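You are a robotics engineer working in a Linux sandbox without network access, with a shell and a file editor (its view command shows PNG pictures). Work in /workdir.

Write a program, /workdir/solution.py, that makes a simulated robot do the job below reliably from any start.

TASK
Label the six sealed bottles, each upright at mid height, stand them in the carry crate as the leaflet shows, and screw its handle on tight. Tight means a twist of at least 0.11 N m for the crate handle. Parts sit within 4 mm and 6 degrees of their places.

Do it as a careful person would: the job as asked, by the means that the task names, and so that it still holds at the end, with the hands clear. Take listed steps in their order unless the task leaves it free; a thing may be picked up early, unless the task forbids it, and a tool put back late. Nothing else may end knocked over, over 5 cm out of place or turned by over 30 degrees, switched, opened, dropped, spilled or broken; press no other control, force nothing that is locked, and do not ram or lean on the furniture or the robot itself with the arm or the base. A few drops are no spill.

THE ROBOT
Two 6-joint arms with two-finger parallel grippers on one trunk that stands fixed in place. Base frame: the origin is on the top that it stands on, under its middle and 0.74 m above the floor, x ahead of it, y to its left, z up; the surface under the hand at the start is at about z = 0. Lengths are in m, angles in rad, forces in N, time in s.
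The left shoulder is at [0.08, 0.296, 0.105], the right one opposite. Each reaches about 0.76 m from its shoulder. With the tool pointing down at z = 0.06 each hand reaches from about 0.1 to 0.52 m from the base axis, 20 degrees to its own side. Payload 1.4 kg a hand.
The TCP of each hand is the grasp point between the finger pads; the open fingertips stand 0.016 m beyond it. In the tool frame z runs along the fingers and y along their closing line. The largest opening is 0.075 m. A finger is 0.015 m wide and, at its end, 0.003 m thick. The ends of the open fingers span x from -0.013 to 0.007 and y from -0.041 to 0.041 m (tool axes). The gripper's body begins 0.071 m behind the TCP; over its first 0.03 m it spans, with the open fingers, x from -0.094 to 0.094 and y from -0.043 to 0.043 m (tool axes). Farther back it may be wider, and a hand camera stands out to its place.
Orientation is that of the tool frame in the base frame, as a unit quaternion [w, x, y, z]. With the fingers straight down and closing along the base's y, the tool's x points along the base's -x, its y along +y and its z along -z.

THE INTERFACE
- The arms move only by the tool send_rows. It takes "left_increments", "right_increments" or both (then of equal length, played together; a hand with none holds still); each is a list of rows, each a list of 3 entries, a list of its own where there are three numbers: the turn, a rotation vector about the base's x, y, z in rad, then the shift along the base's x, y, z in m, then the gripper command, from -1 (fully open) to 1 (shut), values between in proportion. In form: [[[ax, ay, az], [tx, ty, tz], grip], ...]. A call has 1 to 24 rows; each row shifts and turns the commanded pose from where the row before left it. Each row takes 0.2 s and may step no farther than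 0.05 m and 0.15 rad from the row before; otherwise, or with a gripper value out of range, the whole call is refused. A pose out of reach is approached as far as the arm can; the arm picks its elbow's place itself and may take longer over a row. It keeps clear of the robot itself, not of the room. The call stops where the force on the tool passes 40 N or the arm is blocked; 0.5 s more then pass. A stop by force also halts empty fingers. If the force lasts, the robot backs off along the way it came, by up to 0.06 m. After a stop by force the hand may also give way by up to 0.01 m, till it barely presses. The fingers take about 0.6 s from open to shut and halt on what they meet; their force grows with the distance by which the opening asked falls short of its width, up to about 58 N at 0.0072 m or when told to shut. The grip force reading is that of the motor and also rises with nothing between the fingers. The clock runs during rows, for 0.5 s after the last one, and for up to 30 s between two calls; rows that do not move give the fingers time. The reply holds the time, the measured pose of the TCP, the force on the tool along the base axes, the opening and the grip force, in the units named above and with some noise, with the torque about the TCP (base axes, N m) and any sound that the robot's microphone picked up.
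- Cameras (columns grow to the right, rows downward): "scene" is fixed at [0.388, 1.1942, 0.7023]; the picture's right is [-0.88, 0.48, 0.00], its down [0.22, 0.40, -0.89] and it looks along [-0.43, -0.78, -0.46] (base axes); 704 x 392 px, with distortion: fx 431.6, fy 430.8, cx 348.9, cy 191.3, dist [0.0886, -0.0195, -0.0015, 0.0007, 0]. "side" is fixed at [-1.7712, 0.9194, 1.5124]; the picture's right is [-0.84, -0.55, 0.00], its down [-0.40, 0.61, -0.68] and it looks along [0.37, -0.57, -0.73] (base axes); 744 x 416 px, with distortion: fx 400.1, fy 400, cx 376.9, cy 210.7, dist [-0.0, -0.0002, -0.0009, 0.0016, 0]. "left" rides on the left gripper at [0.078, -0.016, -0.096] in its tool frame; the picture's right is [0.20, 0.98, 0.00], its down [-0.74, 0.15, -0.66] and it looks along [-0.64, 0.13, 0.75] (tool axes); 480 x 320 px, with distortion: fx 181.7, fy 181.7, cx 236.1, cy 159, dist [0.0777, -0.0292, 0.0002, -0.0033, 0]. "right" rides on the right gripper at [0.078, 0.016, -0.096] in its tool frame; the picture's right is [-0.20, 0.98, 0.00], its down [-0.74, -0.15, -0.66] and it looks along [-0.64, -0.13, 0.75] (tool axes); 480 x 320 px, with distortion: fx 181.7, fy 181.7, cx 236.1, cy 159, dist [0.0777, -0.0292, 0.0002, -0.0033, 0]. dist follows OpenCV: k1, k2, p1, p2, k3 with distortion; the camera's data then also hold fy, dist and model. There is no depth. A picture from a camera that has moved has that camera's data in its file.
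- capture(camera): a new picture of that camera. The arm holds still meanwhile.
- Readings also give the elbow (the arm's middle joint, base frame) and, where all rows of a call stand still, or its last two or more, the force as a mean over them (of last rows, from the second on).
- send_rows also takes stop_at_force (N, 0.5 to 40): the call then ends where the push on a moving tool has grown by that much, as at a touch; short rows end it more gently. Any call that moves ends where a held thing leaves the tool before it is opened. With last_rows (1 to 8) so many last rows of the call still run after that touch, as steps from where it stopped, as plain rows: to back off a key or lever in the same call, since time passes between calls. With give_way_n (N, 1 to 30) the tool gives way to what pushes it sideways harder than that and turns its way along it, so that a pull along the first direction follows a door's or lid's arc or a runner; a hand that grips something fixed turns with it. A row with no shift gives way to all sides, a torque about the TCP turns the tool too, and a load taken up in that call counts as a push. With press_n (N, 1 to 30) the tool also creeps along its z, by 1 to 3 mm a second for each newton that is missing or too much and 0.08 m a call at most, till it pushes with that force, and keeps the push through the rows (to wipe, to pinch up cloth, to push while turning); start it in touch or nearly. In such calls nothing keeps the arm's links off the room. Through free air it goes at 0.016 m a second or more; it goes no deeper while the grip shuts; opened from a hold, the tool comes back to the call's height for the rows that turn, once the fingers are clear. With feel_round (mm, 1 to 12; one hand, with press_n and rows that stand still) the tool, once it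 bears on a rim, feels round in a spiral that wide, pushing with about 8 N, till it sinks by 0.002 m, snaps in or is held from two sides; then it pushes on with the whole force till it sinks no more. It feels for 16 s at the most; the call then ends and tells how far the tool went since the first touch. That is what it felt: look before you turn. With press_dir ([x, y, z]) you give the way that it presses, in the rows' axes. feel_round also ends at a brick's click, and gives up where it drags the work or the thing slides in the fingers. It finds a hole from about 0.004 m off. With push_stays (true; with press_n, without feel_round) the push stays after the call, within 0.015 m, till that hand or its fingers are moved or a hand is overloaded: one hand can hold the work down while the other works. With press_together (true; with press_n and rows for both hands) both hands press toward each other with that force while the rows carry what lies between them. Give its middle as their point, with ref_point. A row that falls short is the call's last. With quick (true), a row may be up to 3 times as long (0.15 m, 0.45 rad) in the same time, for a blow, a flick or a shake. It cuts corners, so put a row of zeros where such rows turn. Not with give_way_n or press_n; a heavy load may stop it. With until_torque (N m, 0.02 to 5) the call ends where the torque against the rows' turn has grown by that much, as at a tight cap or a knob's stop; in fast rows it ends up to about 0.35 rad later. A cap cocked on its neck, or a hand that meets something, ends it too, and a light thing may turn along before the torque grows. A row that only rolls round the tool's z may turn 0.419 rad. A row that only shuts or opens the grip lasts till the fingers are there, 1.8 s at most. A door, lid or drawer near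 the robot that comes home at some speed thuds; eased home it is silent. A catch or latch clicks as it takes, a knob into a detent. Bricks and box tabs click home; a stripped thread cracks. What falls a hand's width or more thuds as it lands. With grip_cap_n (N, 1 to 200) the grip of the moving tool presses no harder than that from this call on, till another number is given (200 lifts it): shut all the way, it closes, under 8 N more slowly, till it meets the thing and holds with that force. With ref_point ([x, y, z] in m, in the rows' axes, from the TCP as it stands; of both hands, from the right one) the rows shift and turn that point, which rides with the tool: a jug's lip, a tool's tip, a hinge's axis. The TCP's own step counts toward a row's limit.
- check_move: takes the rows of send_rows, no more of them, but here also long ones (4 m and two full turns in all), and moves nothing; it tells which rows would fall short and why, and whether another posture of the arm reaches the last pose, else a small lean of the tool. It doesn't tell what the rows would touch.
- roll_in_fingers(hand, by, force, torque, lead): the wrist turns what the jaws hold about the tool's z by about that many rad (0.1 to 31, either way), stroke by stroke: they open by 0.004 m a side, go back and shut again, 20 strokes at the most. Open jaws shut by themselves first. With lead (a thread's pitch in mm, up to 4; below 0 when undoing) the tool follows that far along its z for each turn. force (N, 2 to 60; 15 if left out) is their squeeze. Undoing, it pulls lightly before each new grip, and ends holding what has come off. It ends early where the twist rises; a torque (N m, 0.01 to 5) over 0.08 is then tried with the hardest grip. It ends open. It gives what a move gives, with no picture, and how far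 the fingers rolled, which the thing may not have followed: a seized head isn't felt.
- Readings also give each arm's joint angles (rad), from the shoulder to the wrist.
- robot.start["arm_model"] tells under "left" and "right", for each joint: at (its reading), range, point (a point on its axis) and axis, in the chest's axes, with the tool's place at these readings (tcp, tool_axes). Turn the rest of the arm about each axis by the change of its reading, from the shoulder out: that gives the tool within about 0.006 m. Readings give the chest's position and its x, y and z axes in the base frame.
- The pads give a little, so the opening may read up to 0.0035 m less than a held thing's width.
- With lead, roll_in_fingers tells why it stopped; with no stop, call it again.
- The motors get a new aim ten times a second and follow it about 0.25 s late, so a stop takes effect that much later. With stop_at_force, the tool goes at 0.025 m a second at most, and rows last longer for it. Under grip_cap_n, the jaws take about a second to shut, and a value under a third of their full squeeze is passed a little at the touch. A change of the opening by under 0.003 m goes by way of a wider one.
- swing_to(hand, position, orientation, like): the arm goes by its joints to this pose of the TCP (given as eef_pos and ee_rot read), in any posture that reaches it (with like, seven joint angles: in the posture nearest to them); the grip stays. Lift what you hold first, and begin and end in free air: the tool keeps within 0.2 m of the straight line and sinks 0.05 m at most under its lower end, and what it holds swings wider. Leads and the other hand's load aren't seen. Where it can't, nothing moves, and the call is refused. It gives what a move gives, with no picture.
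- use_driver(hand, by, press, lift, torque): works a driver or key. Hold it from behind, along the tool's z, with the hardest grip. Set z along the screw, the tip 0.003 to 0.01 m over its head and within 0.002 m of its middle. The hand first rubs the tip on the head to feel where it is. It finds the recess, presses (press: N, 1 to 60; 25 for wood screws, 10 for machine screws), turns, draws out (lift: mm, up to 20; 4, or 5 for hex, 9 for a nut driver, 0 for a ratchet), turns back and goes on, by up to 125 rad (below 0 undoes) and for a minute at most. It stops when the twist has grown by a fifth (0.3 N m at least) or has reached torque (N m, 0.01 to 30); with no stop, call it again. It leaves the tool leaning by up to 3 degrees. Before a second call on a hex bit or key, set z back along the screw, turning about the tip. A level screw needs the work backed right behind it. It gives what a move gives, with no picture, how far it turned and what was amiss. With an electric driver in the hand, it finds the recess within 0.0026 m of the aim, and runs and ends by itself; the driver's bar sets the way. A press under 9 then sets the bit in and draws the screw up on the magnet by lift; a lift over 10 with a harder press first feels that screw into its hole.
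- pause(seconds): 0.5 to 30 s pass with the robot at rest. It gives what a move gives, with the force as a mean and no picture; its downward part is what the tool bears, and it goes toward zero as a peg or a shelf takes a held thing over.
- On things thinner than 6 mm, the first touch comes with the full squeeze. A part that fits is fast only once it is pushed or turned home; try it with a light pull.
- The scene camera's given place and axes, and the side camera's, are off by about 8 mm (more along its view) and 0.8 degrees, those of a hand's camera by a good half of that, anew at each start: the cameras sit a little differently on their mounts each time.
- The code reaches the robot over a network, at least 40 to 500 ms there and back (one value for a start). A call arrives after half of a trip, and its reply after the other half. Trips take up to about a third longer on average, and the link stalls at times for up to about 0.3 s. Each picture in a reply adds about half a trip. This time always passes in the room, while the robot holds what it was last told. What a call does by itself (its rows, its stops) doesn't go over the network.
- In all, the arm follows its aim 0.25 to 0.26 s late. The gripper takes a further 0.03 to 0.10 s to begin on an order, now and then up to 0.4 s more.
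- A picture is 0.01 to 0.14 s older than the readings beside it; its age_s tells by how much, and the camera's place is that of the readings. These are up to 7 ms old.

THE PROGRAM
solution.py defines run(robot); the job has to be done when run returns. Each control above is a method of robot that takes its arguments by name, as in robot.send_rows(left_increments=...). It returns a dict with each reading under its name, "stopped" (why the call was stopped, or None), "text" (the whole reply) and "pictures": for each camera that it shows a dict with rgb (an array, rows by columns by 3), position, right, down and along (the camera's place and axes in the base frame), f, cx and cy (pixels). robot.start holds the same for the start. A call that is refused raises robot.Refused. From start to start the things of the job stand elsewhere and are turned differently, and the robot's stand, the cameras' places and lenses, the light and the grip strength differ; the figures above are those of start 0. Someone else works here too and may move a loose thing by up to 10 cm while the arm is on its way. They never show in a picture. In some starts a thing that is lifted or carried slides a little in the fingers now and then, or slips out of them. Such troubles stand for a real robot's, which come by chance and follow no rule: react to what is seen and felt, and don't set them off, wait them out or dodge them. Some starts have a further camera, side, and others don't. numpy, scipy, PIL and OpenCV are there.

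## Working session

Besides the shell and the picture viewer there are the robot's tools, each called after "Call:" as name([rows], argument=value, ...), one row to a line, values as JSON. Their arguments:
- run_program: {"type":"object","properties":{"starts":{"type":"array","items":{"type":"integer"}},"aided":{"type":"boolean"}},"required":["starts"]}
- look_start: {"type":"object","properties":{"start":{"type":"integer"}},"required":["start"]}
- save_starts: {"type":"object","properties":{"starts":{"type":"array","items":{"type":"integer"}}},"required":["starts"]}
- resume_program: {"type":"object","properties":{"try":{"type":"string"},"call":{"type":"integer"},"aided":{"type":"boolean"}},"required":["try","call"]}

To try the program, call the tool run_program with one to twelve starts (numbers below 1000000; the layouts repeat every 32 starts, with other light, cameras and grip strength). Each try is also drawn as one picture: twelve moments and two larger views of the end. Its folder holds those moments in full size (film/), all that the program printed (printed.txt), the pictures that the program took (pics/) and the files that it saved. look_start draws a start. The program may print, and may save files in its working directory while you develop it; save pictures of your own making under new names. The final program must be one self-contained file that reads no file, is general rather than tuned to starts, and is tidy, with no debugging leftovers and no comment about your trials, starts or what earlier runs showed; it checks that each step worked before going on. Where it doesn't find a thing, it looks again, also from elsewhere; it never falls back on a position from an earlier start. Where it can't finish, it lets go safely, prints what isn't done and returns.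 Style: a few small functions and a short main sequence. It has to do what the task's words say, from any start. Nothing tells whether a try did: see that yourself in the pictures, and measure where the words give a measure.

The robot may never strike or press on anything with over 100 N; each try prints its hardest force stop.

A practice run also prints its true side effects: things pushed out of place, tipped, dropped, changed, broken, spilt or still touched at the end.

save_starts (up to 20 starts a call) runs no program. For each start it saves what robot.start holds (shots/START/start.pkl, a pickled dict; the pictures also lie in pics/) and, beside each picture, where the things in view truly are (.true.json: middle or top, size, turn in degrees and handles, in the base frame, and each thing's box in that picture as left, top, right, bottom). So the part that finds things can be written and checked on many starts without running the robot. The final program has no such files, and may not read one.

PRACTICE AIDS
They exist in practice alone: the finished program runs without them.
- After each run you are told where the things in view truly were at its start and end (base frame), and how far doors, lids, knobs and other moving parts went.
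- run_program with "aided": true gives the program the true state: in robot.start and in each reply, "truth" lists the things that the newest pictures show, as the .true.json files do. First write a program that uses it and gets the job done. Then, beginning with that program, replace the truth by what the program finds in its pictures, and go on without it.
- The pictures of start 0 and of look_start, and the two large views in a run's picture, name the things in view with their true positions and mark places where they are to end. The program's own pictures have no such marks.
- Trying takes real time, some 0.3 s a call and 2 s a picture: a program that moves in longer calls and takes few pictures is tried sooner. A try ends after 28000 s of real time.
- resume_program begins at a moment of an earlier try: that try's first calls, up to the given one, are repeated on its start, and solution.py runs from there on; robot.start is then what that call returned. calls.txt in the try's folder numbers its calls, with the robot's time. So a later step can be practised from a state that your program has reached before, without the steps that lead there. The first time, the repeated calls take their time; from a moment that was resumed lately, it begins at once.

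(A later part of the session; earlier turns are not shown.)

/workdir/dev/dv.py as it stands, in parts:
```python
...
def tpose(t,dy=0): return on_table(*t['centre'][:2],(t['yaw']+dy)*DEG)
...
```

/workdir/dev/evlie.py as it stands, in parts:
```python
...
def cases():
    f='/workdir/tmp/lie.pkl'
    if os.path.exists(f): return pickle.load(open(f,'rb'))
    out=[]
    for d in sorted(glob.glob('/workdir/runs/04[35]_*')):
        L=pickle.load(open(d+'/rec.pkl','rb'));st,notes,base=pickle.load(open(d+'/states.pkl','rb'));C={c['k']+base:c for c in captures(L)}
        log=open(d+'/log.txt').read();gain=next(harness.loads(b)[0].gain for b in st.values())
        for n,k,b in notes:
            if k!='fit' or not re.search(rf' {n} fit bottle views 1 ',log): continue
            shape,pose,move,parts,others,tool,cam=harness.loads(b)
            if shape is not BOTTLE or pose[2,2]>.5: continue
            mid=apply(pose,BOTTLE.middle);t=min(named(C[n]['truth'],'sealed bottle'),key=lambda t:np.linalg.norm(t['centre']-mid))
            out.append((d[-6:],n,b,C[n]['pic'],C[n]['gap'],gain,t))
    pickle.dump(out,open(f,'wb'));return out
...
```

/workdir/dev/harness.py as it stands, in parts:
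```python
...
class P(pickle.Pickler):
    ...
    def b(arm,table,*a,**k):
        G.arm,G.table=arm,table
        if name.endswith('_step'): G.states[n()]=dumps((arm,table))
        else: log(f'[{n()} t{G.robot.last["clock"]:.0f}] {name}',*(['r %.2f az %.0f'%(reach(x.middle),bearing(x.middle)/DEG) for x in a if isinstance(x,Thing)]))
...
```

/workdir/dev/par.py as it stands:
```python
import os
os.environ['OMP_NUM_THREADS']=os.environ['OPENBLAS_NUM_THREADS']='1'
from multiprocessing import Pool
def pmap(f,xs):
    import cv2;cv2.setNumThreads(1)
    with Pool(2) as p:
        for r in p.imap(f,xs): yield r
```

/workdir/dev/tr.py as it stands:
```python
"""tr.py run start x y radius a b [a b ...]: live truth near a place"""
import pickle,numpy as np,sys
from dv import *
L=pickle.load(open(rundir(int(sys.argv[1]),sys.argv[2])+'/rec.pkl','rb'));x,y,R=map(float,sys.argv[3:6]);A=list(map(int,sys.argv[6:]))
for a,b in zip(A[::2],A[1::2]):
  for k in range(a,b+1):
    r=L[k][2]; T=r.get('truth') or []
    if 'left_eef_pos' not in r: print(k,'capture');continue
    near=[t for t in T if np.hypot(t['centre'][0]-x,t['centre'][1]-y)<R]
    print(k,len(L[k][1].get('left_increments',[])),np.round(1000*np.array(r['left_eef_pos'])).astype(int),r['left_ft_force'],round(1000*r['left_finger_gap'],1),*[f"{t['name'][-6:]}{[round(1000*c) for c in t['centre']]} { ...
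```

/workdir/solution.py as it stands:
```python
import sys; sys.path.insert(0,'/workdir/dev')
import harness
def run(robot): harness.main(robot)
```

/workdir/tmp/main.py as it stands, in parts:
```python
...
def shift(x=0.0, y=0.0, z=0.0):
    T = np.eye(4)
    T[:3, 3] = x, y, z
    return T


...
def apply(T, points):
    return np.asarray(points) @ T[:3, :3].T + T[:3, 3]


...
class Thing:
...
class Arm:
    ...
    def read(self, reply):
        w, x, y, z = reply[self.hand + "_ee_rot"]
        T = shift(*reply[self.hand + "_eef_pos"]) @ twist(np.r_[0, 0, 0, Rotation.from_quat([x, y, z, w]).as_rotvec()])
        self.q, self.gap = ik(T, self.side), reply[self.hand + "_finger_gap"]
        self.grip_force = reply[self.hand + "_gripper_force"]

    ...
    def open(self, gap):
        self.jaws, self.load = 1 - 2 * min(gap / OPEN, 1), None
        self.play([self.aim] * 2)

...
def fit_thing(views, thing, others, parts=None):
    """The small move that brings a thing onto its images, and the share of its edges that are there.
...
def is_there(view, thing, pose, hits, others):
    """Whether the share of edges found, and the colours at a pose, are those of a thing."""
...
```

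```bash
cd /workdir/dev; cat build.py; rm ../tmp/lie.pkl; python - <<'E'
import re
s=open('build.py').read()
if 'cached' not in s:
    s+='''
_load=load
def load():  # cached
    import sys
    return sys.modules['main'] if 'main' in sys.modules else _load()
'''
open('build.py','w').write(s)
E
time PYTHONPATH=$PYTHONPATH:. python /tmp/l1.py
```

```text
import glob,sys
def source(): return '\n\n'.join(open(f).read().rstrip('\n')+'\n' for f in sorted(glob.glob('/workdir/src/[a-z]_*.py')))
def load():
    import types
    s=source();
    if __import__('os').getcwd().endswith('dev'): open('/workdir/tmp/main.py','w').write(s)
    m=types.ModuleType('main');exec(compile(s,'/workdir/tmp/main.py','exec'),m.__dict__);sys.modules['main']=m;return m
('400032', 68) 88 [ 3.26  0.1   1.94  0.45 -0.25] [ 4.55  0.11 -3.98  0.46  3.  ] [ 3.84  0.25 -1.19  0.53  1.75]
('400032', 76) 88 [4.42 0.54 2.18 0.48 0.  ] [ 6.73 -0.44 -4.02  0.45  0.  ] [ 2.43  0.3  -0.8   0.45  0.  ]
('400032', 82) 88 [4.67 0.58 2.11 0.47 0.  ] [ 2.21  0.41 -3.93  0.5   0.  ] [1.81 1.1  1.1  0.43 0.  ]
('400032', 84) 88 [ 9.74 -0.74  2.11  0.38  9.  ] [11.77  1.6  -4.14  0.47  6.  ] [ 9.77 -0.8   2.38  0.36  8.75]
('400055', 70) 90 [ 2.43 -0.19 -0.13  0.51  0.5 ] [ 3.08 -0.05 -5.93  0.56  3.5 ] [ 2.7   0.17 -3.19  0.51  2.5 ]
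('400055', 78) 90 [ 4.34 -0.   -0.    0.44  0.  ] [-2.09 -0.84 -5.94  0.63  0.  ] [-1.02 -0.83 -4.63  0.61  0.  ]
('400055', 84) 90 [ 1.3  -0.09 -0.02  0.34  0.  ] [-2.16 -0.61 -5.95  0.62  0.  ] [-0.81 -0.21 -3.87  0.49  0.  ]
('400055', 86) 90 [ 3.43 -0.15 -0.03  0.36  0.5 ] [ 4.1  -0.36 -5.88  0.42  3.75] [ 3.4   0.22 -2.62  0.41  2.25]
('400055', 130) 90 [ 2.35 -0.32 -0.14  0.5   0.75] [ 2.5   0.18 -5.91  0.53  3.75] [ 2.    0.27 -3.17  0.52  2.5 ]
('400055', 138) 90 [ 5.51 -0.7  -0.04  0.5   0.  ] [-2.35 -0.84 -5.96  0.62  0.  ] [-1.15 -1.03 -4.83  0.57  0.  ]
('400055', 144) 90 [ 4.58 -0.2  -0.07  0.45  0.  ] [-1.63 -0.99 -5.97  0.63  0.  ] [-0.86 -0.98 -5.09  0.57  0.  ]
('400055', 146) 90 [ 2.94 -0.41 -0.12  0.48  0.75] [ 3.04  0.12 -5.95  0.52  3.25] [ 2.69  0.05 -2.56  0.52  2.  ]
('400055', 190) 90 [ 3.1   0.55 -0.06  0.37  0.  ] [ 2.68  0.12 -5.94  0.51  3.5 ] [ 2.16  0.35 -4.41  0.56  2.5 ]
('400055', 198) 90 [ 4.69 -0.15 -0.04  0.48  0.  ] [-1.87 -0.95 -5.94  0.59  0.  ] [-0.4  -0.92 -4.52  0.54  0.  ]
('400055', 204) 90 [ 1.17 -0.73 -0.06  0.4   0.  ] [-2.17 -1.3  -5.97  0.62  0.  ] [-1.46 -0.89 -4.59  0.62  0.  ]
('400055', 206) 90 [ 3.23 -0.68 -0.08  0.4   0.25] [ 3.38  0.21 -5.96  0.53  3.5 ] [ 2.74  0.42 -3.25  0.52  2.25]
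('400055', 248) 90 [ 5.03  0.07 -0.04  0.52  0.  ] [ 0.69 -0.37 -5.94  0.63  0.  ] [ 0.26  0.6  -5.11  0.55  0.  ]
('400055', 262) 91 [ 0.37  2.   -1.08  0.45  0.  ] [-2.86  0.15 -6.94  0.56  0.  ] [ 0.09 -0.58 -5.03  0.59  0.  ]
('400055', 442) 87 [ 2.96  0.17  2.98  0.35 -4.5 ] [ 3.94  0.26 -3.04  0.55  2.  ] [ 3.94  0.08 -2.64  0.51  1.75]
('400063', 99) 90 [-1.14  0.43 -0.1   0.37  0.  ] [ 0.42 -0.19 -5.94  0.41  3.5 ] [-0.32  0.27 -3.09  0.47  2.5 ]
('400063', 158) 90 [5.95 0.01 0.28 0.49 0.  ] [ 5.83 -0.82 -5.9   0.49  0.  ] [ 6.63  0.27 -0.75  0.54  0.  ]
('400063', 160) 90 [ 7.37  0.03 -0.02  0.48 -0.75] [ 7.82 -0.34 -5.95  0.49  4.  ] [ 7.8  -0.41 -3.4   0.58  2.25]
('400063', 205) 90 [ 6.25  0.05 -0.03  0.55 -0.25] [ 7.26 -0.4  -5.88  0.57  4.25] [ 6.89 -0.11 -3.36  0.58  2.75]
('400063', 222) 90 [ 7.22 -0.22  0.04  0.45  1.  ] [ 8.06 -1.35 -5.91  0.55  3.5 ] [ 7.85 -1.16 -3.87  0.56  2.25]
('400063', 347) 90 [ 6.29  0.55 -0.05  0.53 -0.5 ] [ 7.32 -0.24 -5.88  0.56  4.5 ] [ 7.23 -0.67 -3.41  0.62  2.5 ]
('400063', 410) 90 [ 6.94  0.49 -0.02  0.42  1.5 ] [ 7.43  0.35 -5.93  0.56  4.5 ] [ 7.01  0.1  -2.13  0.51  1.  ]
('700040', 77) 90 [ 0.43  0.13 -0.32  0.52  0.  ] [-6.11  0.53 -5.87  0.53  0.  ] [-0.76 -0.19 -2.27  0.57  0.  ]
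('700040', 83) 90 [ 1.33 -0.14 -0.16  0.45  0.  ] [-6.25  0.63 -5.85  0.52  0.  ] [-3.19  0.26 -3.21  0.61  0.  ]
('700040', 138) 90 [ 2.69 -0.92  0.22  0.4   0.  ] [-4.71 -1.12 -5.98  0.48  0.  ] [-3.2  -1.38 -4.59  0.56  0.  ]
('700040', 229) 90 [ 0.33  0.26 -0.04  0.49  0.25] [ 1.33 -0.22 -5.94  0.59  3.75] [ 0.9  -0.29 -4.09  0.59  3.  ]
('700040', 244) 90 [0.9  0.1  0.01 0.45 0.  ] [-4.58 -1.19 -5.93  0.52  0.  ] [-3.36 -1.49 -4.82  0.54  0.  ]
('700040', 288) 90 [-0.51  0.18 -0.07  0.59  0.  ] [ 0.51 -0.01 -5.88  0.59  3.75] [ 0.17 -0.03 -4.19  0.57  3.  ]
('700040', 297) 90 [-0.61  0.67 -0.17  0.56  0.  ] [-7.46  0.47 -5.86  0.58  0.  ] [-0.25 -0.68 -1.46  0.55  0.  ]
('700040', 303) 90 [ 1.01 -0.   -0.2   0.53  0.  ] [-6.53  0.57 -5.84  0.54  0.  ] [ 1.46 -1.   -1.14  0.57  0.  ]
('700040', 362) 90 [ 2.9  -0.52  0.09  0.51  0.  ] [-7.81  1.08 -5.82  0.54  0.  ] [-4.6  -0.85 -4.7   0.55  0.  ]
('700040', 364) 90 [ 1.36  0.13 -0.06  0.57 -0.25] [ 2.53 -0.58 -5.81  0.59  4.5 ] [ 2.26 -0.84 -3.79  0.61  3.  ]
('800047', 127) 90 [ 1.15  0.31 -0.04  0.42  1.  ] [ 1.79  0.01 -5.92  0.5   3.75] [ 0.89  0.47 -3.15  0.59  2.75]
('800047', 136) 90 [ 0.89 -0.5  -0.11  0.5   0.  ] [-2.96 -1.25 -5.88  0.59  0.  ] [-1.84 -0.1  -3.09  0.51  0.  ]
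('800047', 142) 90 [ 4.9  -0.57  0.17  0.41  0.  ] [-3.76 -0.14 -5.9   0.44  0.  ] [ 4.95 -1.84 -1.1   0.47  0.  ]
('800047', 200) 90 [2.53 0.38 0.03 0.48 0.  ] [-3.6  -0.25 -5.96  0.49  0.  ] [ 2.13  0.57 -0.26  0.53  0.  ]
('800047', 254) 90 [ 5.16 -0.24  0.28  0.47  0.  ] [-4.13 -0.25 -5.88  0.5   0.  ] [-0.76  0.94 -1.31  0.49  0.  ]
('800047', 320) 90 [1.64 0.7  0.07 0.53 0.  ] [-4.55  0.22 -5.88  0.54  0.  ] [1.95 0.72 0.19 0.55 0.  ]
('800047', 422) 90 [ 2.98  0.44 -0.03  0.51  0.25] [ 3.25  0.2  -5.88  0.55  4.5 ] [ 4.07 -0.74 -2.86  0.51  3.  ]
('900051', 100) 90 [ 0.13  0.31 -0.03  0.36 -1.  ] [ 0.66 -0.21 -5.9   0.52  3.5 ] [ 0.78 -0.61 -3.89  0.41  2.25]
('900051', 147) 90 [ 0.3   0.41 -0.04  0.38 -0.5 ] [ 1.21  0.06 -5.9   0.43  4.25] [ 1.18 -0.32 -3.23  0.4   2.5 ]
('400005', 120) 90 [ 0.84 -0.24 -0.01  0.57  0.75] [ 1.43 -0.32 -5.88  0.61  4.  ] [ 0.89 -0.51 -3.58  0.56  3.  ]
('400005', 130) 90 [ 0.81 -0.58  0.02  0.44  0.  ] [-0.97 -0.96 -5.98  0.46  0.  ] [ 0.97 -0.83 -0.26  0.49  0.  ]
('400005', 190) 90 [-1.11  0.29 -0.01  0.54  0.  ] [-8.4   0.38 -5.88  0.58  0.  ] [-0.28 -1.22 -1.16  0.61  0.  ]
('400005', 361) 90 [ 3.59 -1.86  0.24  0.54  0.  ] [-7.6   0.36 -5.9   0.56  0.  ] [-0.07 -0.95 -1.17  0.56  0.  ]
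('400006', 89) 90 [ 3.71 -0.1  -0.02  0.52 -0.5 ] [ 4.23  0.56 -5.92  0.58  4.5 ] [ 4.25 -0.82 -1.14  0.5   0.5 ]
('400006', 144) 90 [ 5.22 -1.32  0.2   0.57  0.  ] [-5.79  0.61 -5.87  0.57  0.  ] [-1.91 -0.18 -2.33  0.67  0.  ]
('400006', 378) 82 [10.55  0.24  8.    0.37  0.  ] [ 2.76 -0.18  2.04  0.49 -2.25] [ 3.24 -0.22  4.24  0.39 -3.75]
('400006', 387) 82 [10.97 -0.2   8.    0.41  0.  ] [ 4.32 -0.47  1.97  0.56  0.  ] [ 8.31 -0.44  5.58  0.44  0.  ]
('400006', 393) 82 [11.5  -0.27  8.    0.47  0.  ] [3.97 0.27 2.03 0.42 0.  ] [ 8.72 -0.22  5.63  0.48  0.  ]
('400006', 395) 82 [ 2.86  0.18  7.99  0.4  -7.25] [ 4.99  0.    2.02  0.4  -0.75] [ 3.41  0.06  4.29  0.41 -3.75]
('400007', 210) 90 [ 7.24 -2.35  0.13  0.49  0.  ] [ 5.88  0.64 -5.88  0.5   0.  ] [ 3.7  -1.82 -0.91  0.54  0.  ]
('400007', 384) 85 [ 2.26  0.62  4.92  0.42 -3.75] [ 3.18 -0.11 -0.96  0.55  0.75] [ 2.42  0.62  2.65  0.56 -2.25]
('400007', 392) 85 [ 8.44 -0.27  4.98  0.35  0.  ] [ 2.87 -1.25 -0.96  0.46  0.  ] [ 2.68 -0.83 -0.21  0.47  0.  ]
('400007', 398) 86 [ 8.03 -0.67  4.03  0.38  0.  ] [-0.12 -0.68 -2.01  0.51  0.  ] [ 6.2  -0.09  2.85  0.48  0.  ]
('400007', 400) 86 [ 2.63  0.76  3.96  0.63 -3.25] [ 4.19 -1.06 -1.86  0.59  1.5 ] [ 3.74 -0.47  0.11  0.68  0.25]
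('400029', 139) 90 [-0.47 -0.71 -0.06  0.42  0.  ] [-7.08  0.45 -5.94  0.47  0.  ] [-0.99 -0.57 -1.88  0.55  0.  ]
('400029', 147) 90 [ 0.87  0.35  0.    0.51 -0.25] [ 1.71 -0.31 -5.86  0.54  4.25] [ 1.62 -0.28 -3.58  0.6   3.  ]
('400029', 321) 90 [0.4  0.14 0.09 0.31 0.  ] [-5.05 -1.43 -6.01  0.47  0.  ] [ 0.86 -2.43 -2.35  0.44  0.  ]
('400029', 329) 90 [ 1.02  0.38 -0.07  0.43 -0.75] [ 2.38  0.45 -5.89  0.49  4.75] [ 2.05  0.21 -1.64  0.51  1.5 ]
('400029', 384) 90 [-0.68 -0.81 -0.07  0.46  0.  ] [-7.54  0.56 -5.9   0.52  0.  ] [-1.36 -0.95 -1.84  0.48  0.  ]
('400030', 45) 90 [ 4.64  0.6  -0.08  0.37  0.25] [ 5.66 -0.31 -5.91  0.44  3.75] [ 4.9   0.45 -2.99  0.54  2.5 ]
('400030', 88) 90 [-0.35  0.84 -0.01  0.45 -0.25] [ 0.71  0.55 -5.99  0.46  3.25] [ 0.29  0.58 -3.53  0.51  2.5 ]
('400030', 165) 90 [ 1.68  1.12 -0.07  0.41 -0.75] [ 2.43  0.64 -5.93  0.45  4.25] [ 2.52  0.17 -3.61  0.54  2.5 ]
('400030', 265) 90 [-1.39  1.08 -0.26  0.51  0.  ] [-2.84 -1.77 -5.91  0.53  0.  ] [-1.49  1.08 -0.97  0.55  0.  ]
('400030', 273) 90 [ 0.41  1.27 -0.05  0.54 -1.  ] [ 1.2   0.85 -5.91  0.58  4.25] [ 0.83  0.95 -4.05  0.6   2.75]
('400030', 385) 90 [-0.98  0.78 -0.17  0.46  0.  ] [-2.64 -0.78 -5.88  0.5   0.  ] [-1.    0.81 -0.92  0.46  0.  ]
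('400030', 437) 90 [-0.9   0.76 -0.02  0.45 -0.25] [ 0.33  0.52 -5.95  0.54  3.5 ] [-0.06  0.56 -3.7   0.58  2.75]
('400030', 456) 90 [-0.19  1.7  -0.08  0.51 -0.75] [ 0.52  1.39 -5.93  0.52  4.25] [ 0.23  1.33 -3.89  0.58  2.75]
('700009', 87) 90 [ 2.29  1.06 -0.04  0.46 -1.  ] [ 3.4   0.44 -5.95  0.54  4.  ] [ 2.9   0.48 -4.07  0.49  2.5 ]
('700009', 150) 90 [ 2.52  0.86 -0.05  0.39 -0.5 ] [ 3.12  0.41 -5.91  0.5   4.25] [ 2.48  0.57 -3.98  0.47  2.5 ]
('700009', 211) 90 [ 2.91 -0.09 -0.01  0.34  0.75] [ 2.74  0.46 -5.96  0.49  4.  ] [ 2.37  0.69 -3.78  0.57  2.25]
('700009', 255) 84 [ 0.26  0.25  5.96  0.44 -5.5 ] [ 1.57  0.46  0.01  0.44 -0.25] [ 0.74 -0.05  4.15  0.38 -4.  ]
('700009', 264) 84 [2.12 0.48 6.03 0.46 0.  ] [1.39 1.16 0.02 0.36 0.  ] [ 5.47 -0.57  2.54  0.29  0.  ]
('700009', 270) 85 [1.56 0.72 5.1  0.41 0.  ] [ 0.77  0.51 -1.06  0.35  0.  ] [0.   1.09 0.78 0.42 0.  ]
('700009', 272) 85 [ 2.48  0.83  4.93  0.37 -6.25] [ 2.94  0.53 -1.04  0.33  0.  ] [3.34 0.07 0.09 0.37 0.75]
('700009', 376) 90 [ 0.71  0.55 -0.01  0.51 -0.25] [ 1.79 -0.11 -5.92  0.55  3.25] [ 1.24  0.07 -2.95  0.51  2.  ]
('700009', 386) 90 [-0.15  0.67 -0.03  0.4   0.  ] [-0.33 -0.55 -5.9   0.41  0.  ] [-0.3   0.72 -1.74  0.48  0.  ]
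('700009', 565) 87 [ 2.45  0.52  3.03  0.43 -3.5 ] [ 3.18  0.19 -3.07  0.52  2.  ] [ 2.62  0.51 -0.53  0.49 -0.25]
214
mean
[[ 1.98  0.07 -0.05  0.52 -0.08]
 [ 0.22 -0.21 -5.95  0.48  1.98]
 [ 1.57 -0.26 -2.5   0.54  1.2 ]]
sd
[[2.41 0.79 0.49 0.08 0.35]
 [4.18 0.77 0.49 0.07 2.06]
 [2.6  0.78 1.38 0.06 1.33]]
max tilt err
7.11714970720719
real	0m38.240s
user	1m11.558s
sys	0m0.986s
```

```bash
cd /workdir/dev; rm ../tmp/lie.pkl; sed -i "s/C\[n\]\['gap'\],gain,t))/C[n]['gap'],gain,dict(t,cradle=named(C[n]['truth'],'bottle cradle'))))/" evlie.py; cat > /tmp/l2.py <<'E'
from evlie import *
CS=cases()
def one(i):
    v,th,others,move,t=load(CS[i])
    if not t['cradle'] or t['centre'][2]<.035: return None
    c=t['cradle'][0];P=tpose(c);b=Thing(BOTTLE,move@th.pose);out=[]
    eye=apply(inv(P),v.eye)
    true=1000*apply(inv(P),t['centre'])[0]-78.5
    for dx in (0,.014):
        cr=Thing(CRADLE,P@shift(dx));m,h=fit_thing([v],cr,others+[b])
        out+=[1000*apply(inv(m@cr.pose),b.place)[0]-true,h,is_there(v,cr,m@cr.pose,h,others+[b])]
    return [int(CS[i][0]),CS[i][1],t['tilt'],true,*(1000*eye),*out]
R=np.array([r for r in pmap(one,range(len(CS))) if r]);pickle.dump(R,open('/tmp/l2.pkl','wb'))
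np.set_printoptions(precision=2,suppress=True,linewidth=200)
for nm,S in(('ahead',R[R[:,4]>-30]),('behind',R[R[:,4]<=-30])):
    print(nm,len(S),'eye',S[:,4:7].mean(0),'mean',S[:,7:].mean(0),'sd',S[:,7:].std(0));print(S[(abs(S[:,7])>4)|(abs(S[:,10])>4)|(S[:,2]<89)][:22])
E
time PYTHONPATH=$PYTHONPATH:. python /tmp/l2.py
```

```text
ahead 112 eye [ -4.78 -17.44 192.62] mean [ 1.79  0.26  0.7  -7.77  0.21  0.38] sd [2.65 0.12 0.46 4.97 0.11 0.49]
[[400032.       68.       88.      -48.5       5.95    -18.43    204.95      2.31      0.38      1.       -9.94      0.26      1.  ]
 [400032.       84.       88.      -48.5      -9.35    -18.25    152.65      9.77      0.        0.       -4.23      0.06      0.  ]
 [400055.       70.       90.      -58.5      -9.56    -16.08    193.87     -1.25      0.38      1.      -11.42      0.18      0.  ]
 [400055.       86.       90.      -58.5      -4.71     -9.42    182.23      2.64      0.07      0.       -6.32      0.26      0.  ]
 [400055.      130.       90.      -58.5     -14.01    -15.32    200.1       2.8       0.3       1.      -13.1       0.22      0.  ]
 [400055.      146.       90.      -58.5      -2.78    -13.02    183.64      3.61      0.18      0.      -11.11      0.17      0.  ]
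 [400055.      190.       90.      -59.5     -24.93    -17.23    186.32     -1.62      0.25      1.      -10.83      0.08      0.  ]
 [400055.      206.       90.      -58.5      -3.74    -10.35    183.9       1.52      0.32      1.      -13.66      0.19      0.  ]
 [400055.      442.       87.      -47.5      20.02     -4.36    190.19      2.89      0.13      0.      -11.12      0.23      0.  ]
 [400063.       82.       90.      -62.5     -13.82    -19.32    179.72      4.13      0.11      0.        0.04      0.1       0.  ]
 [400063.      160.       90.      -57.5      -8.22    -15.82    178.69      6.24      0.07      0.        4.1       0.07      0.  ]
 [400063.      205.       90.      -51.5       1.54    -15.61    211.        1.46      0.36      1.      -10.44      0.27      1.  ]
 [400063.      222.       90.      -51.5      -5.23    -17.12    180.72     11.57      0.09      0.      -10.61      0.05      0.  ]
 [400063.      268.       90.      -56.49      2.02    -16.87    208.94      2.95      0.26      1.       -7.01      0.26      1.  ]
 [400063.      285.       90.      -56.49     -9.36    -16.56    181.16      4.38      0.08      0.       -1.6       0.07      0.  ]
 [400063.      331.       90.      -59.5       0.79    -14.98    212.26      3.1       0.33      1.       -9.01      0.32      1.  ]
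 [400063.      347.       90.      -59.5     -11.21    -15.12    181.86      8.32      0.02      0.       -2.17      0.08      0.  ]
 [400063.      410.       90.      -57.5      -8.54    -16.74    179.79      7.92      0.09      0.       -3.12      0.06      0.  ]
 [700040.       68.       90.      -60.5       1.44    -15.73    209.8       1.38      0.31      1.       -6.88      0.28      1.  ]
 [700040.       85.       90.      -60.5      -5.47    -15.84    179.55     -0.27      0.31      1.      -13.92      0.07      0.  ]
 [700040.      129.       90.      -60.5       3.15    -15.65    209.3       0.54      0.24      1.       -9.36      0.29      0.  ]
 [700040.      146.       90.      -60.5      -4.58    -16.8     180.83      1.86      0.11      0.      -13.29      0.05      0.  ]]
behind 115 eye [-72.12 -16.49 204.07] mean [  0.05   0.4    0.93 -10.29   0.29   0.68] sd [3.01 0.1  0.25 5.   0.12 0.47]
[[400032.       76.       88.      -48.5     -57.13    -15.57    203.57      0.93      0.48      1.       -7.57      0.38      1.  ]
 [400032.       82.       88.      -48.5     -57.94    -19.98    207.67      1.46      0.45      1.       -7.8       0.48      1.  ]
 [400055.      144.       90.      -58.5     -62.78    -11.9     206.74      3.92      0.39      1.       -5.25      0.38      1.  ]
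 [400055.      198.       90.      -58.5     -67.44     -7.27    206.66      3.95      0.46      1.       -4.29      0.32      1.  ]
 [400055.      204.       90.      -58.5     -64.94    -10.82    207.01     -0.34      0.36      1.      -12.95      0.27      1.  ]
 [400055.      248.       90.      -51.5     -31.09    -14.1     168.74      5.1       0.        0.       -8.86      0.12      0.  ]
 [400055.      256.       97.      -31.5     -57.02     -6.01    207.61     -8.73      0.56      1.      -23.24      0.27      0.  ]
 [400055.      262.       91.      -32.5     -49.54     -6.92    208.44      3.73      0.36      1.      -14.27      0.22      0.  ]
 [400063.       74.       90.      -62.5     -76.52    -19.64    204.49      1.41      0.46      1.      -10.27      0.3       0.  ]
 [400063.       80.       90.      -62.5     -74.78    -18.71    206.7       1.32      0.47      1.      -14.23      0.2       0.  ]
 [400063.      152.       90.      -57.5     -70.01    -17.74    205.84      3.46      0.41      1.      -10.29      0.42      1.  ]
 [400063.      158.       90.      -57.5     -71.05    -17.68    205.2       0.35      0.39      1.       -6.06      0.21      0.  ]
 [400063.      214.       90.      -51.5     -64.55    -16.88    205.31      0.47      0.44      1.       -7.67      0.23      0.  ]
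 [400063.      220.       90.      -51.5     -65.12    -18.11    205.35      0.58      0.38      1.       -7.65      0.1       0.  ]
 [400063.      277.       90.      -56.49    -69.4     -18.66    205.48     -0.64      0.42      1.       -5.69      0.16      0.  ]
 [400063.      283.       90.      -56.49    -69.67    -19.63    207.35     -3.33      0.49      1.      -12.9       0.12      0.  ]
 [400063.      345.       90.      -59.5     -71.09    -16.82    207.34     -1.14      0.51      1.      -15.53      0.11      0.  ]
 [400063.      402.       90.      -57.5     -69.95    -17.14    206.58      0.02      0.46      1.       -6.16      0.2       0.  ]
 [400063.      408.       90.      -57.5     -70.44    -17.17    205.17     -1.43      0.42      1.       -8.21      0.08      0.  ]
 [700040.       77.       90.      -60.5     -67.78    -14.74    202.88     -0.21      0.13      0.      -12.09      0.09      0.  ]
 [700040.       83.       90.      -60.5     -68.97    -12.97    203.06      3.66      0.42      1.      -15.95      0.08      0.  ]
 [700040.      138.       90.      -60.5     -69.15     -8.33    200.6       0.42      0.13      0.       -9.85      0.05      0.  ]]
real	0m16.461s
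user	0m28.327s
sys	0m0.744s
```

```bash
cd /workdir/dev; cat resv.py sur.py ld.py | head -60; python tr.py 045 400005 .26 .08 .12 68 70 | cut -c1-250; python ld.py 045 400005 317 341 351 353
```

```text
"""resv.py run start... : every later survey of a run again, from the state before it"""
from show import *
import re,glob
M=harness.M
def later(run,s):
    d=rundir(run,s);L=pickle.load(open(d+'/rec.pkl','rb'));st,notes,base=pickle.load(open(d+'/states.pkl','rb'));C=captures(L)
    for n in map(int,re.findall(r'\[(\d+) t\d+\] survey\n   offsets',open(d+'/log.txt').read())):
        ks=[k for k in st if k<=n]
        if not ks or n-max(ks)>40: continue
        arm,table=harness.loads(st[max(ks)]);cs=[c for c in C if c['k']>n][:19]
        f=f'/workdir/tmp/rv_{run}_{s}_{n}.pkl';V=[View(c['pic'],c['gap']) for c in cs];white_balance(V)
        if not os.path.exists(f): m=calibrate(V)[1];pickle.dump((m,[v.tool for v in V]),open(f,'wb'))
        m,tools=pickle.load(open(f,'rb'))
        for v,t in zip(V,tools): v.place(t,m)
        yield n,V,table,alltruth(cs)
if __name__=='__main__':
    bn=M.best_nearby;fb=M.find_bottles
    def find_bottles(top,known,likely):
        r=fb(top,known,likely)
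        print('  ',[(b.colour[0],(1000*b.middle).astype(int).tolist(),round(bn(top.views,[unhidden(v,[o for o in r+known if o is not b]) for v in top.views],b)[0],2)) for b in r]);return r
    M.find_bottles=find_bottles
    for s in sys.argv[2:]:
        for n,V,table,T in later(int(sys.argv[1]),s):
            print(s,n);M.find_all(V,table);print('   slots',len(table.slots),'strays',[(1000*l.place).astype(int) for l in table.strays],[b.labelled for b in table.bottles])
"""all recorded surveys with cached calibration"""
from par import *
from dv import *
import re
def surveys(runs=None):
    out=[]
    for d in sorted(glob.glob('/workdir/runs/0*_start*')):
        r=int(os.path.basename(d)[:3])
        if r<31 or (runs and r not in runs) or not os.path.exists(d+'/rec.pkl'): continue
        if r==31: out.append((d,0));continue
        if not os.path.exists(d+'/log.txt'): continue
        t=open(d+'/log.txt').read()
        if os.path.exists(d+'/states.pkl') and pickle.load(open(d+'/states.pkl','rb'))[2]: continue
        out+=[(d,int(m)) for m in re.findall(r'\[(\d+) t\d+\] survey\n   offsets',t)]
    return out
def cached(): return [('/workdir/runs/%s_start%s'%tuple(f[:-4].split('_')[1:3]),int(f[:-4].split('_')[3])) for f in sorted(os.listdir('/workdir/tmp')) if f.startswith('sv_')]
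def name(k): return os.path.basename(k[0]).replace('_start',':')+':%d'%k[1]
def load(k):
    f='/workdir/tmp/sv_%s.pkl'%name(k).replace(':','_')
    if not os.path.exists(f):
        C=[c for c in captures(pickle.load(open(k[0]+'/rec.pkl','rb'))) if c['k']>k[1]][:16 if '031_' in k[0] else 19]
        V=[View(c['pic'],c['gap']) for c in C];off,mount=calibrate(V)
        pickle.dump(([(c['pic'],c['gap']) for c in C],[v.tool for v in V],off,mount,alltruth(C)),open(f,'wb'))
    P,tools,off,mount,T=pickle.load(open(f,'rb'));V=[View(*p) for p in P]
    for v,o in zip(V,tools): v.place(o,mount)
    return V,T,off,mount
if __name__=='__main__':
    S=surveys();print(len(S))
    def one(k): load(k);return name(k)
    print(*pmap(one,S))
"""ld.py run start call... : check_load replays; green = fit"""
from show import *
import copy
run,s=int(sys.argv[1]),sys.argv[2];C,F,st=fits(run,s);ims=[]
for call in map(int,sys.argv[3:]):
    im=C[call]['pic']['rgb'];ims.append(txt(cv2.resize(im,(768,512))[::-1,::-1].copy(),call))
68 8 [243  39  84] [-0.1, -0.7, -1.4] 36.9 bottle[253, 184, 43] -180/90  label[239, 34, 80] 175/1  label[234, -21, 42] 175/0  label[304, 28, 42] 175/0  label[299, -27, 42] 175/0 l rack[266, -24, 23] -95/0 cradle[253, 195, 18] -90/0
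69 3 [259 108 114] [-0.6, 0.9, -0.3] 26.8 bottle[253, 184, 43] -180/90  label[279, 108, 9] 33/165  label[234, -21, 42] 175/0  label[304, 28, 42] 175/0  label[299, -27, 42] 175/0 cradle[253, 195, 18] -90/0 l rack[266, -24, 23] -95/0
70 2 [259 108 114] [-0.2, -0.1, 0.0] 38.3 bottle[253, 184, 43] -180/90  label[279, 108, 9] 33/165  label[234, -21, 42] 175/0  label[304, 28, 42] 175/0  label[299, -27, 42] 175/0 cradle[253, 195, 18] -90/0 l rack[266, -24, 23] -95/0
```

View /workdir/tmp/a.png

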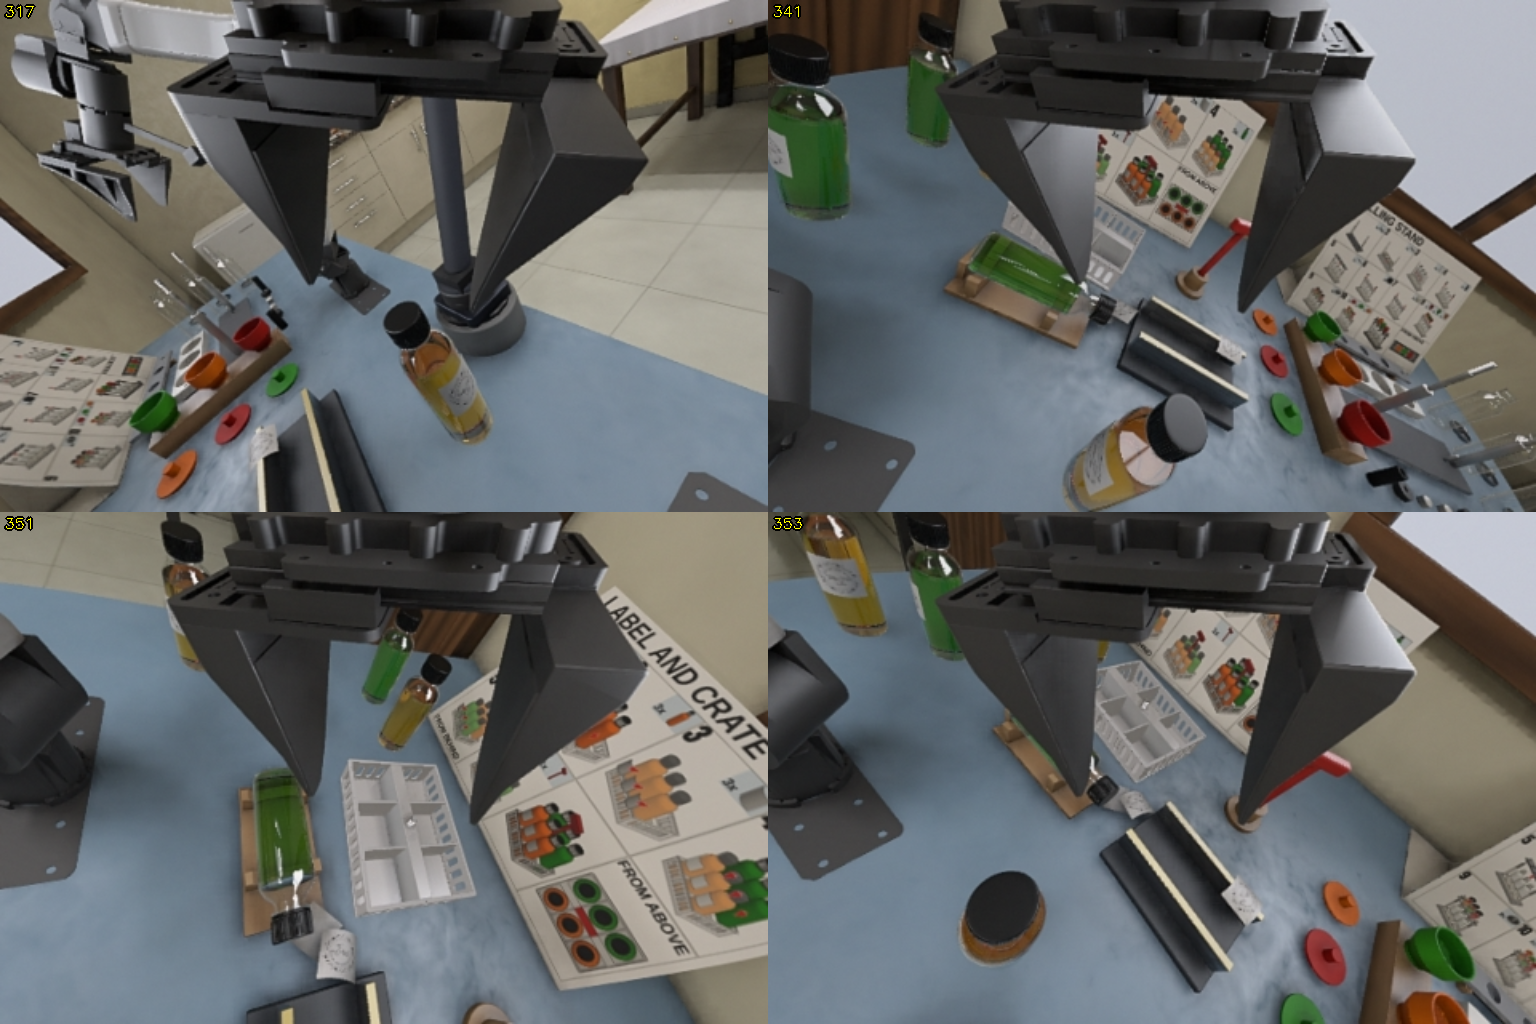

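```bash
cd /workdir; ls; wc -l src/*; cat dev/rs.sh; cat dev/ed.py; cat dev/build.py
```

```text
dev
pics
runs
shots
solution.py
src
src_bak_038
src_bak_042
src_bak_043
src_bak_045
start0
tmp
   161 src/a_base.py
   148 src/b_shapes.py
   260 src/c_vision.py
   204 src/d_search.py
   296 src/e_motion.py
   276 src/f_survey.py
   230 src/g_bottles.py
   154 src/h_labels.py
   141 src/i_fallen.py
    75 src/j_steps.py
   131 src/k_crate.py
   211 src/l_handle.py
    75 src/m_main.py
  2362 total
#!/bin/bash
# rs.sh [try call [body]]
if [ -z "$1" ]; then A=""; else A=",harness.${3:-steps},('$1',$2)"; fi
printf "import sys; sys.path.insert(0,'/workdir/dev')\nimport harness\ndef run(robot): harness.main(robot$A)\n" > /workdir/solution.py
cd /workdir/dev; python -c "import harness"
import glob
def path(k): return glob.glob(f'/workdir/src/{k}_*.py')[0]
def sub(k,a,b):
    p=path(k);s=open(p).read();assert s.count(a)==1,(p,a,s.count(a));open(p,'w').write(s.replace(a,b))
def cut(k,a,b,new):
    p=path(k);s=open(p).read();i=s.index(a);j=s.index(b,i+1) if b else len(s);open(p,'w').write(s[:i]+new+s[j:])
import glob,sys
def source(): return '\n\n'.join(open(f).read().rstrip('\n')+'\n' for f in sorted(glob.glob('/workdir/src/[a-z]_*.py')))
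def load():
    import types
    s=source();
    if __import__('os').getcwd().endswith('dev'): open('/workdir/tmp/main.py','w').write(s)
    m=types.ModuleType('main');exec(compile(s,'/workdir/tmp/main.py','exec'),m.__dict__);sys.modules['main']=m;return m

_load=load
def load():  # cached
    import sys
    return sys.modules['main'] if 'main' in sys.modules else _load()
```

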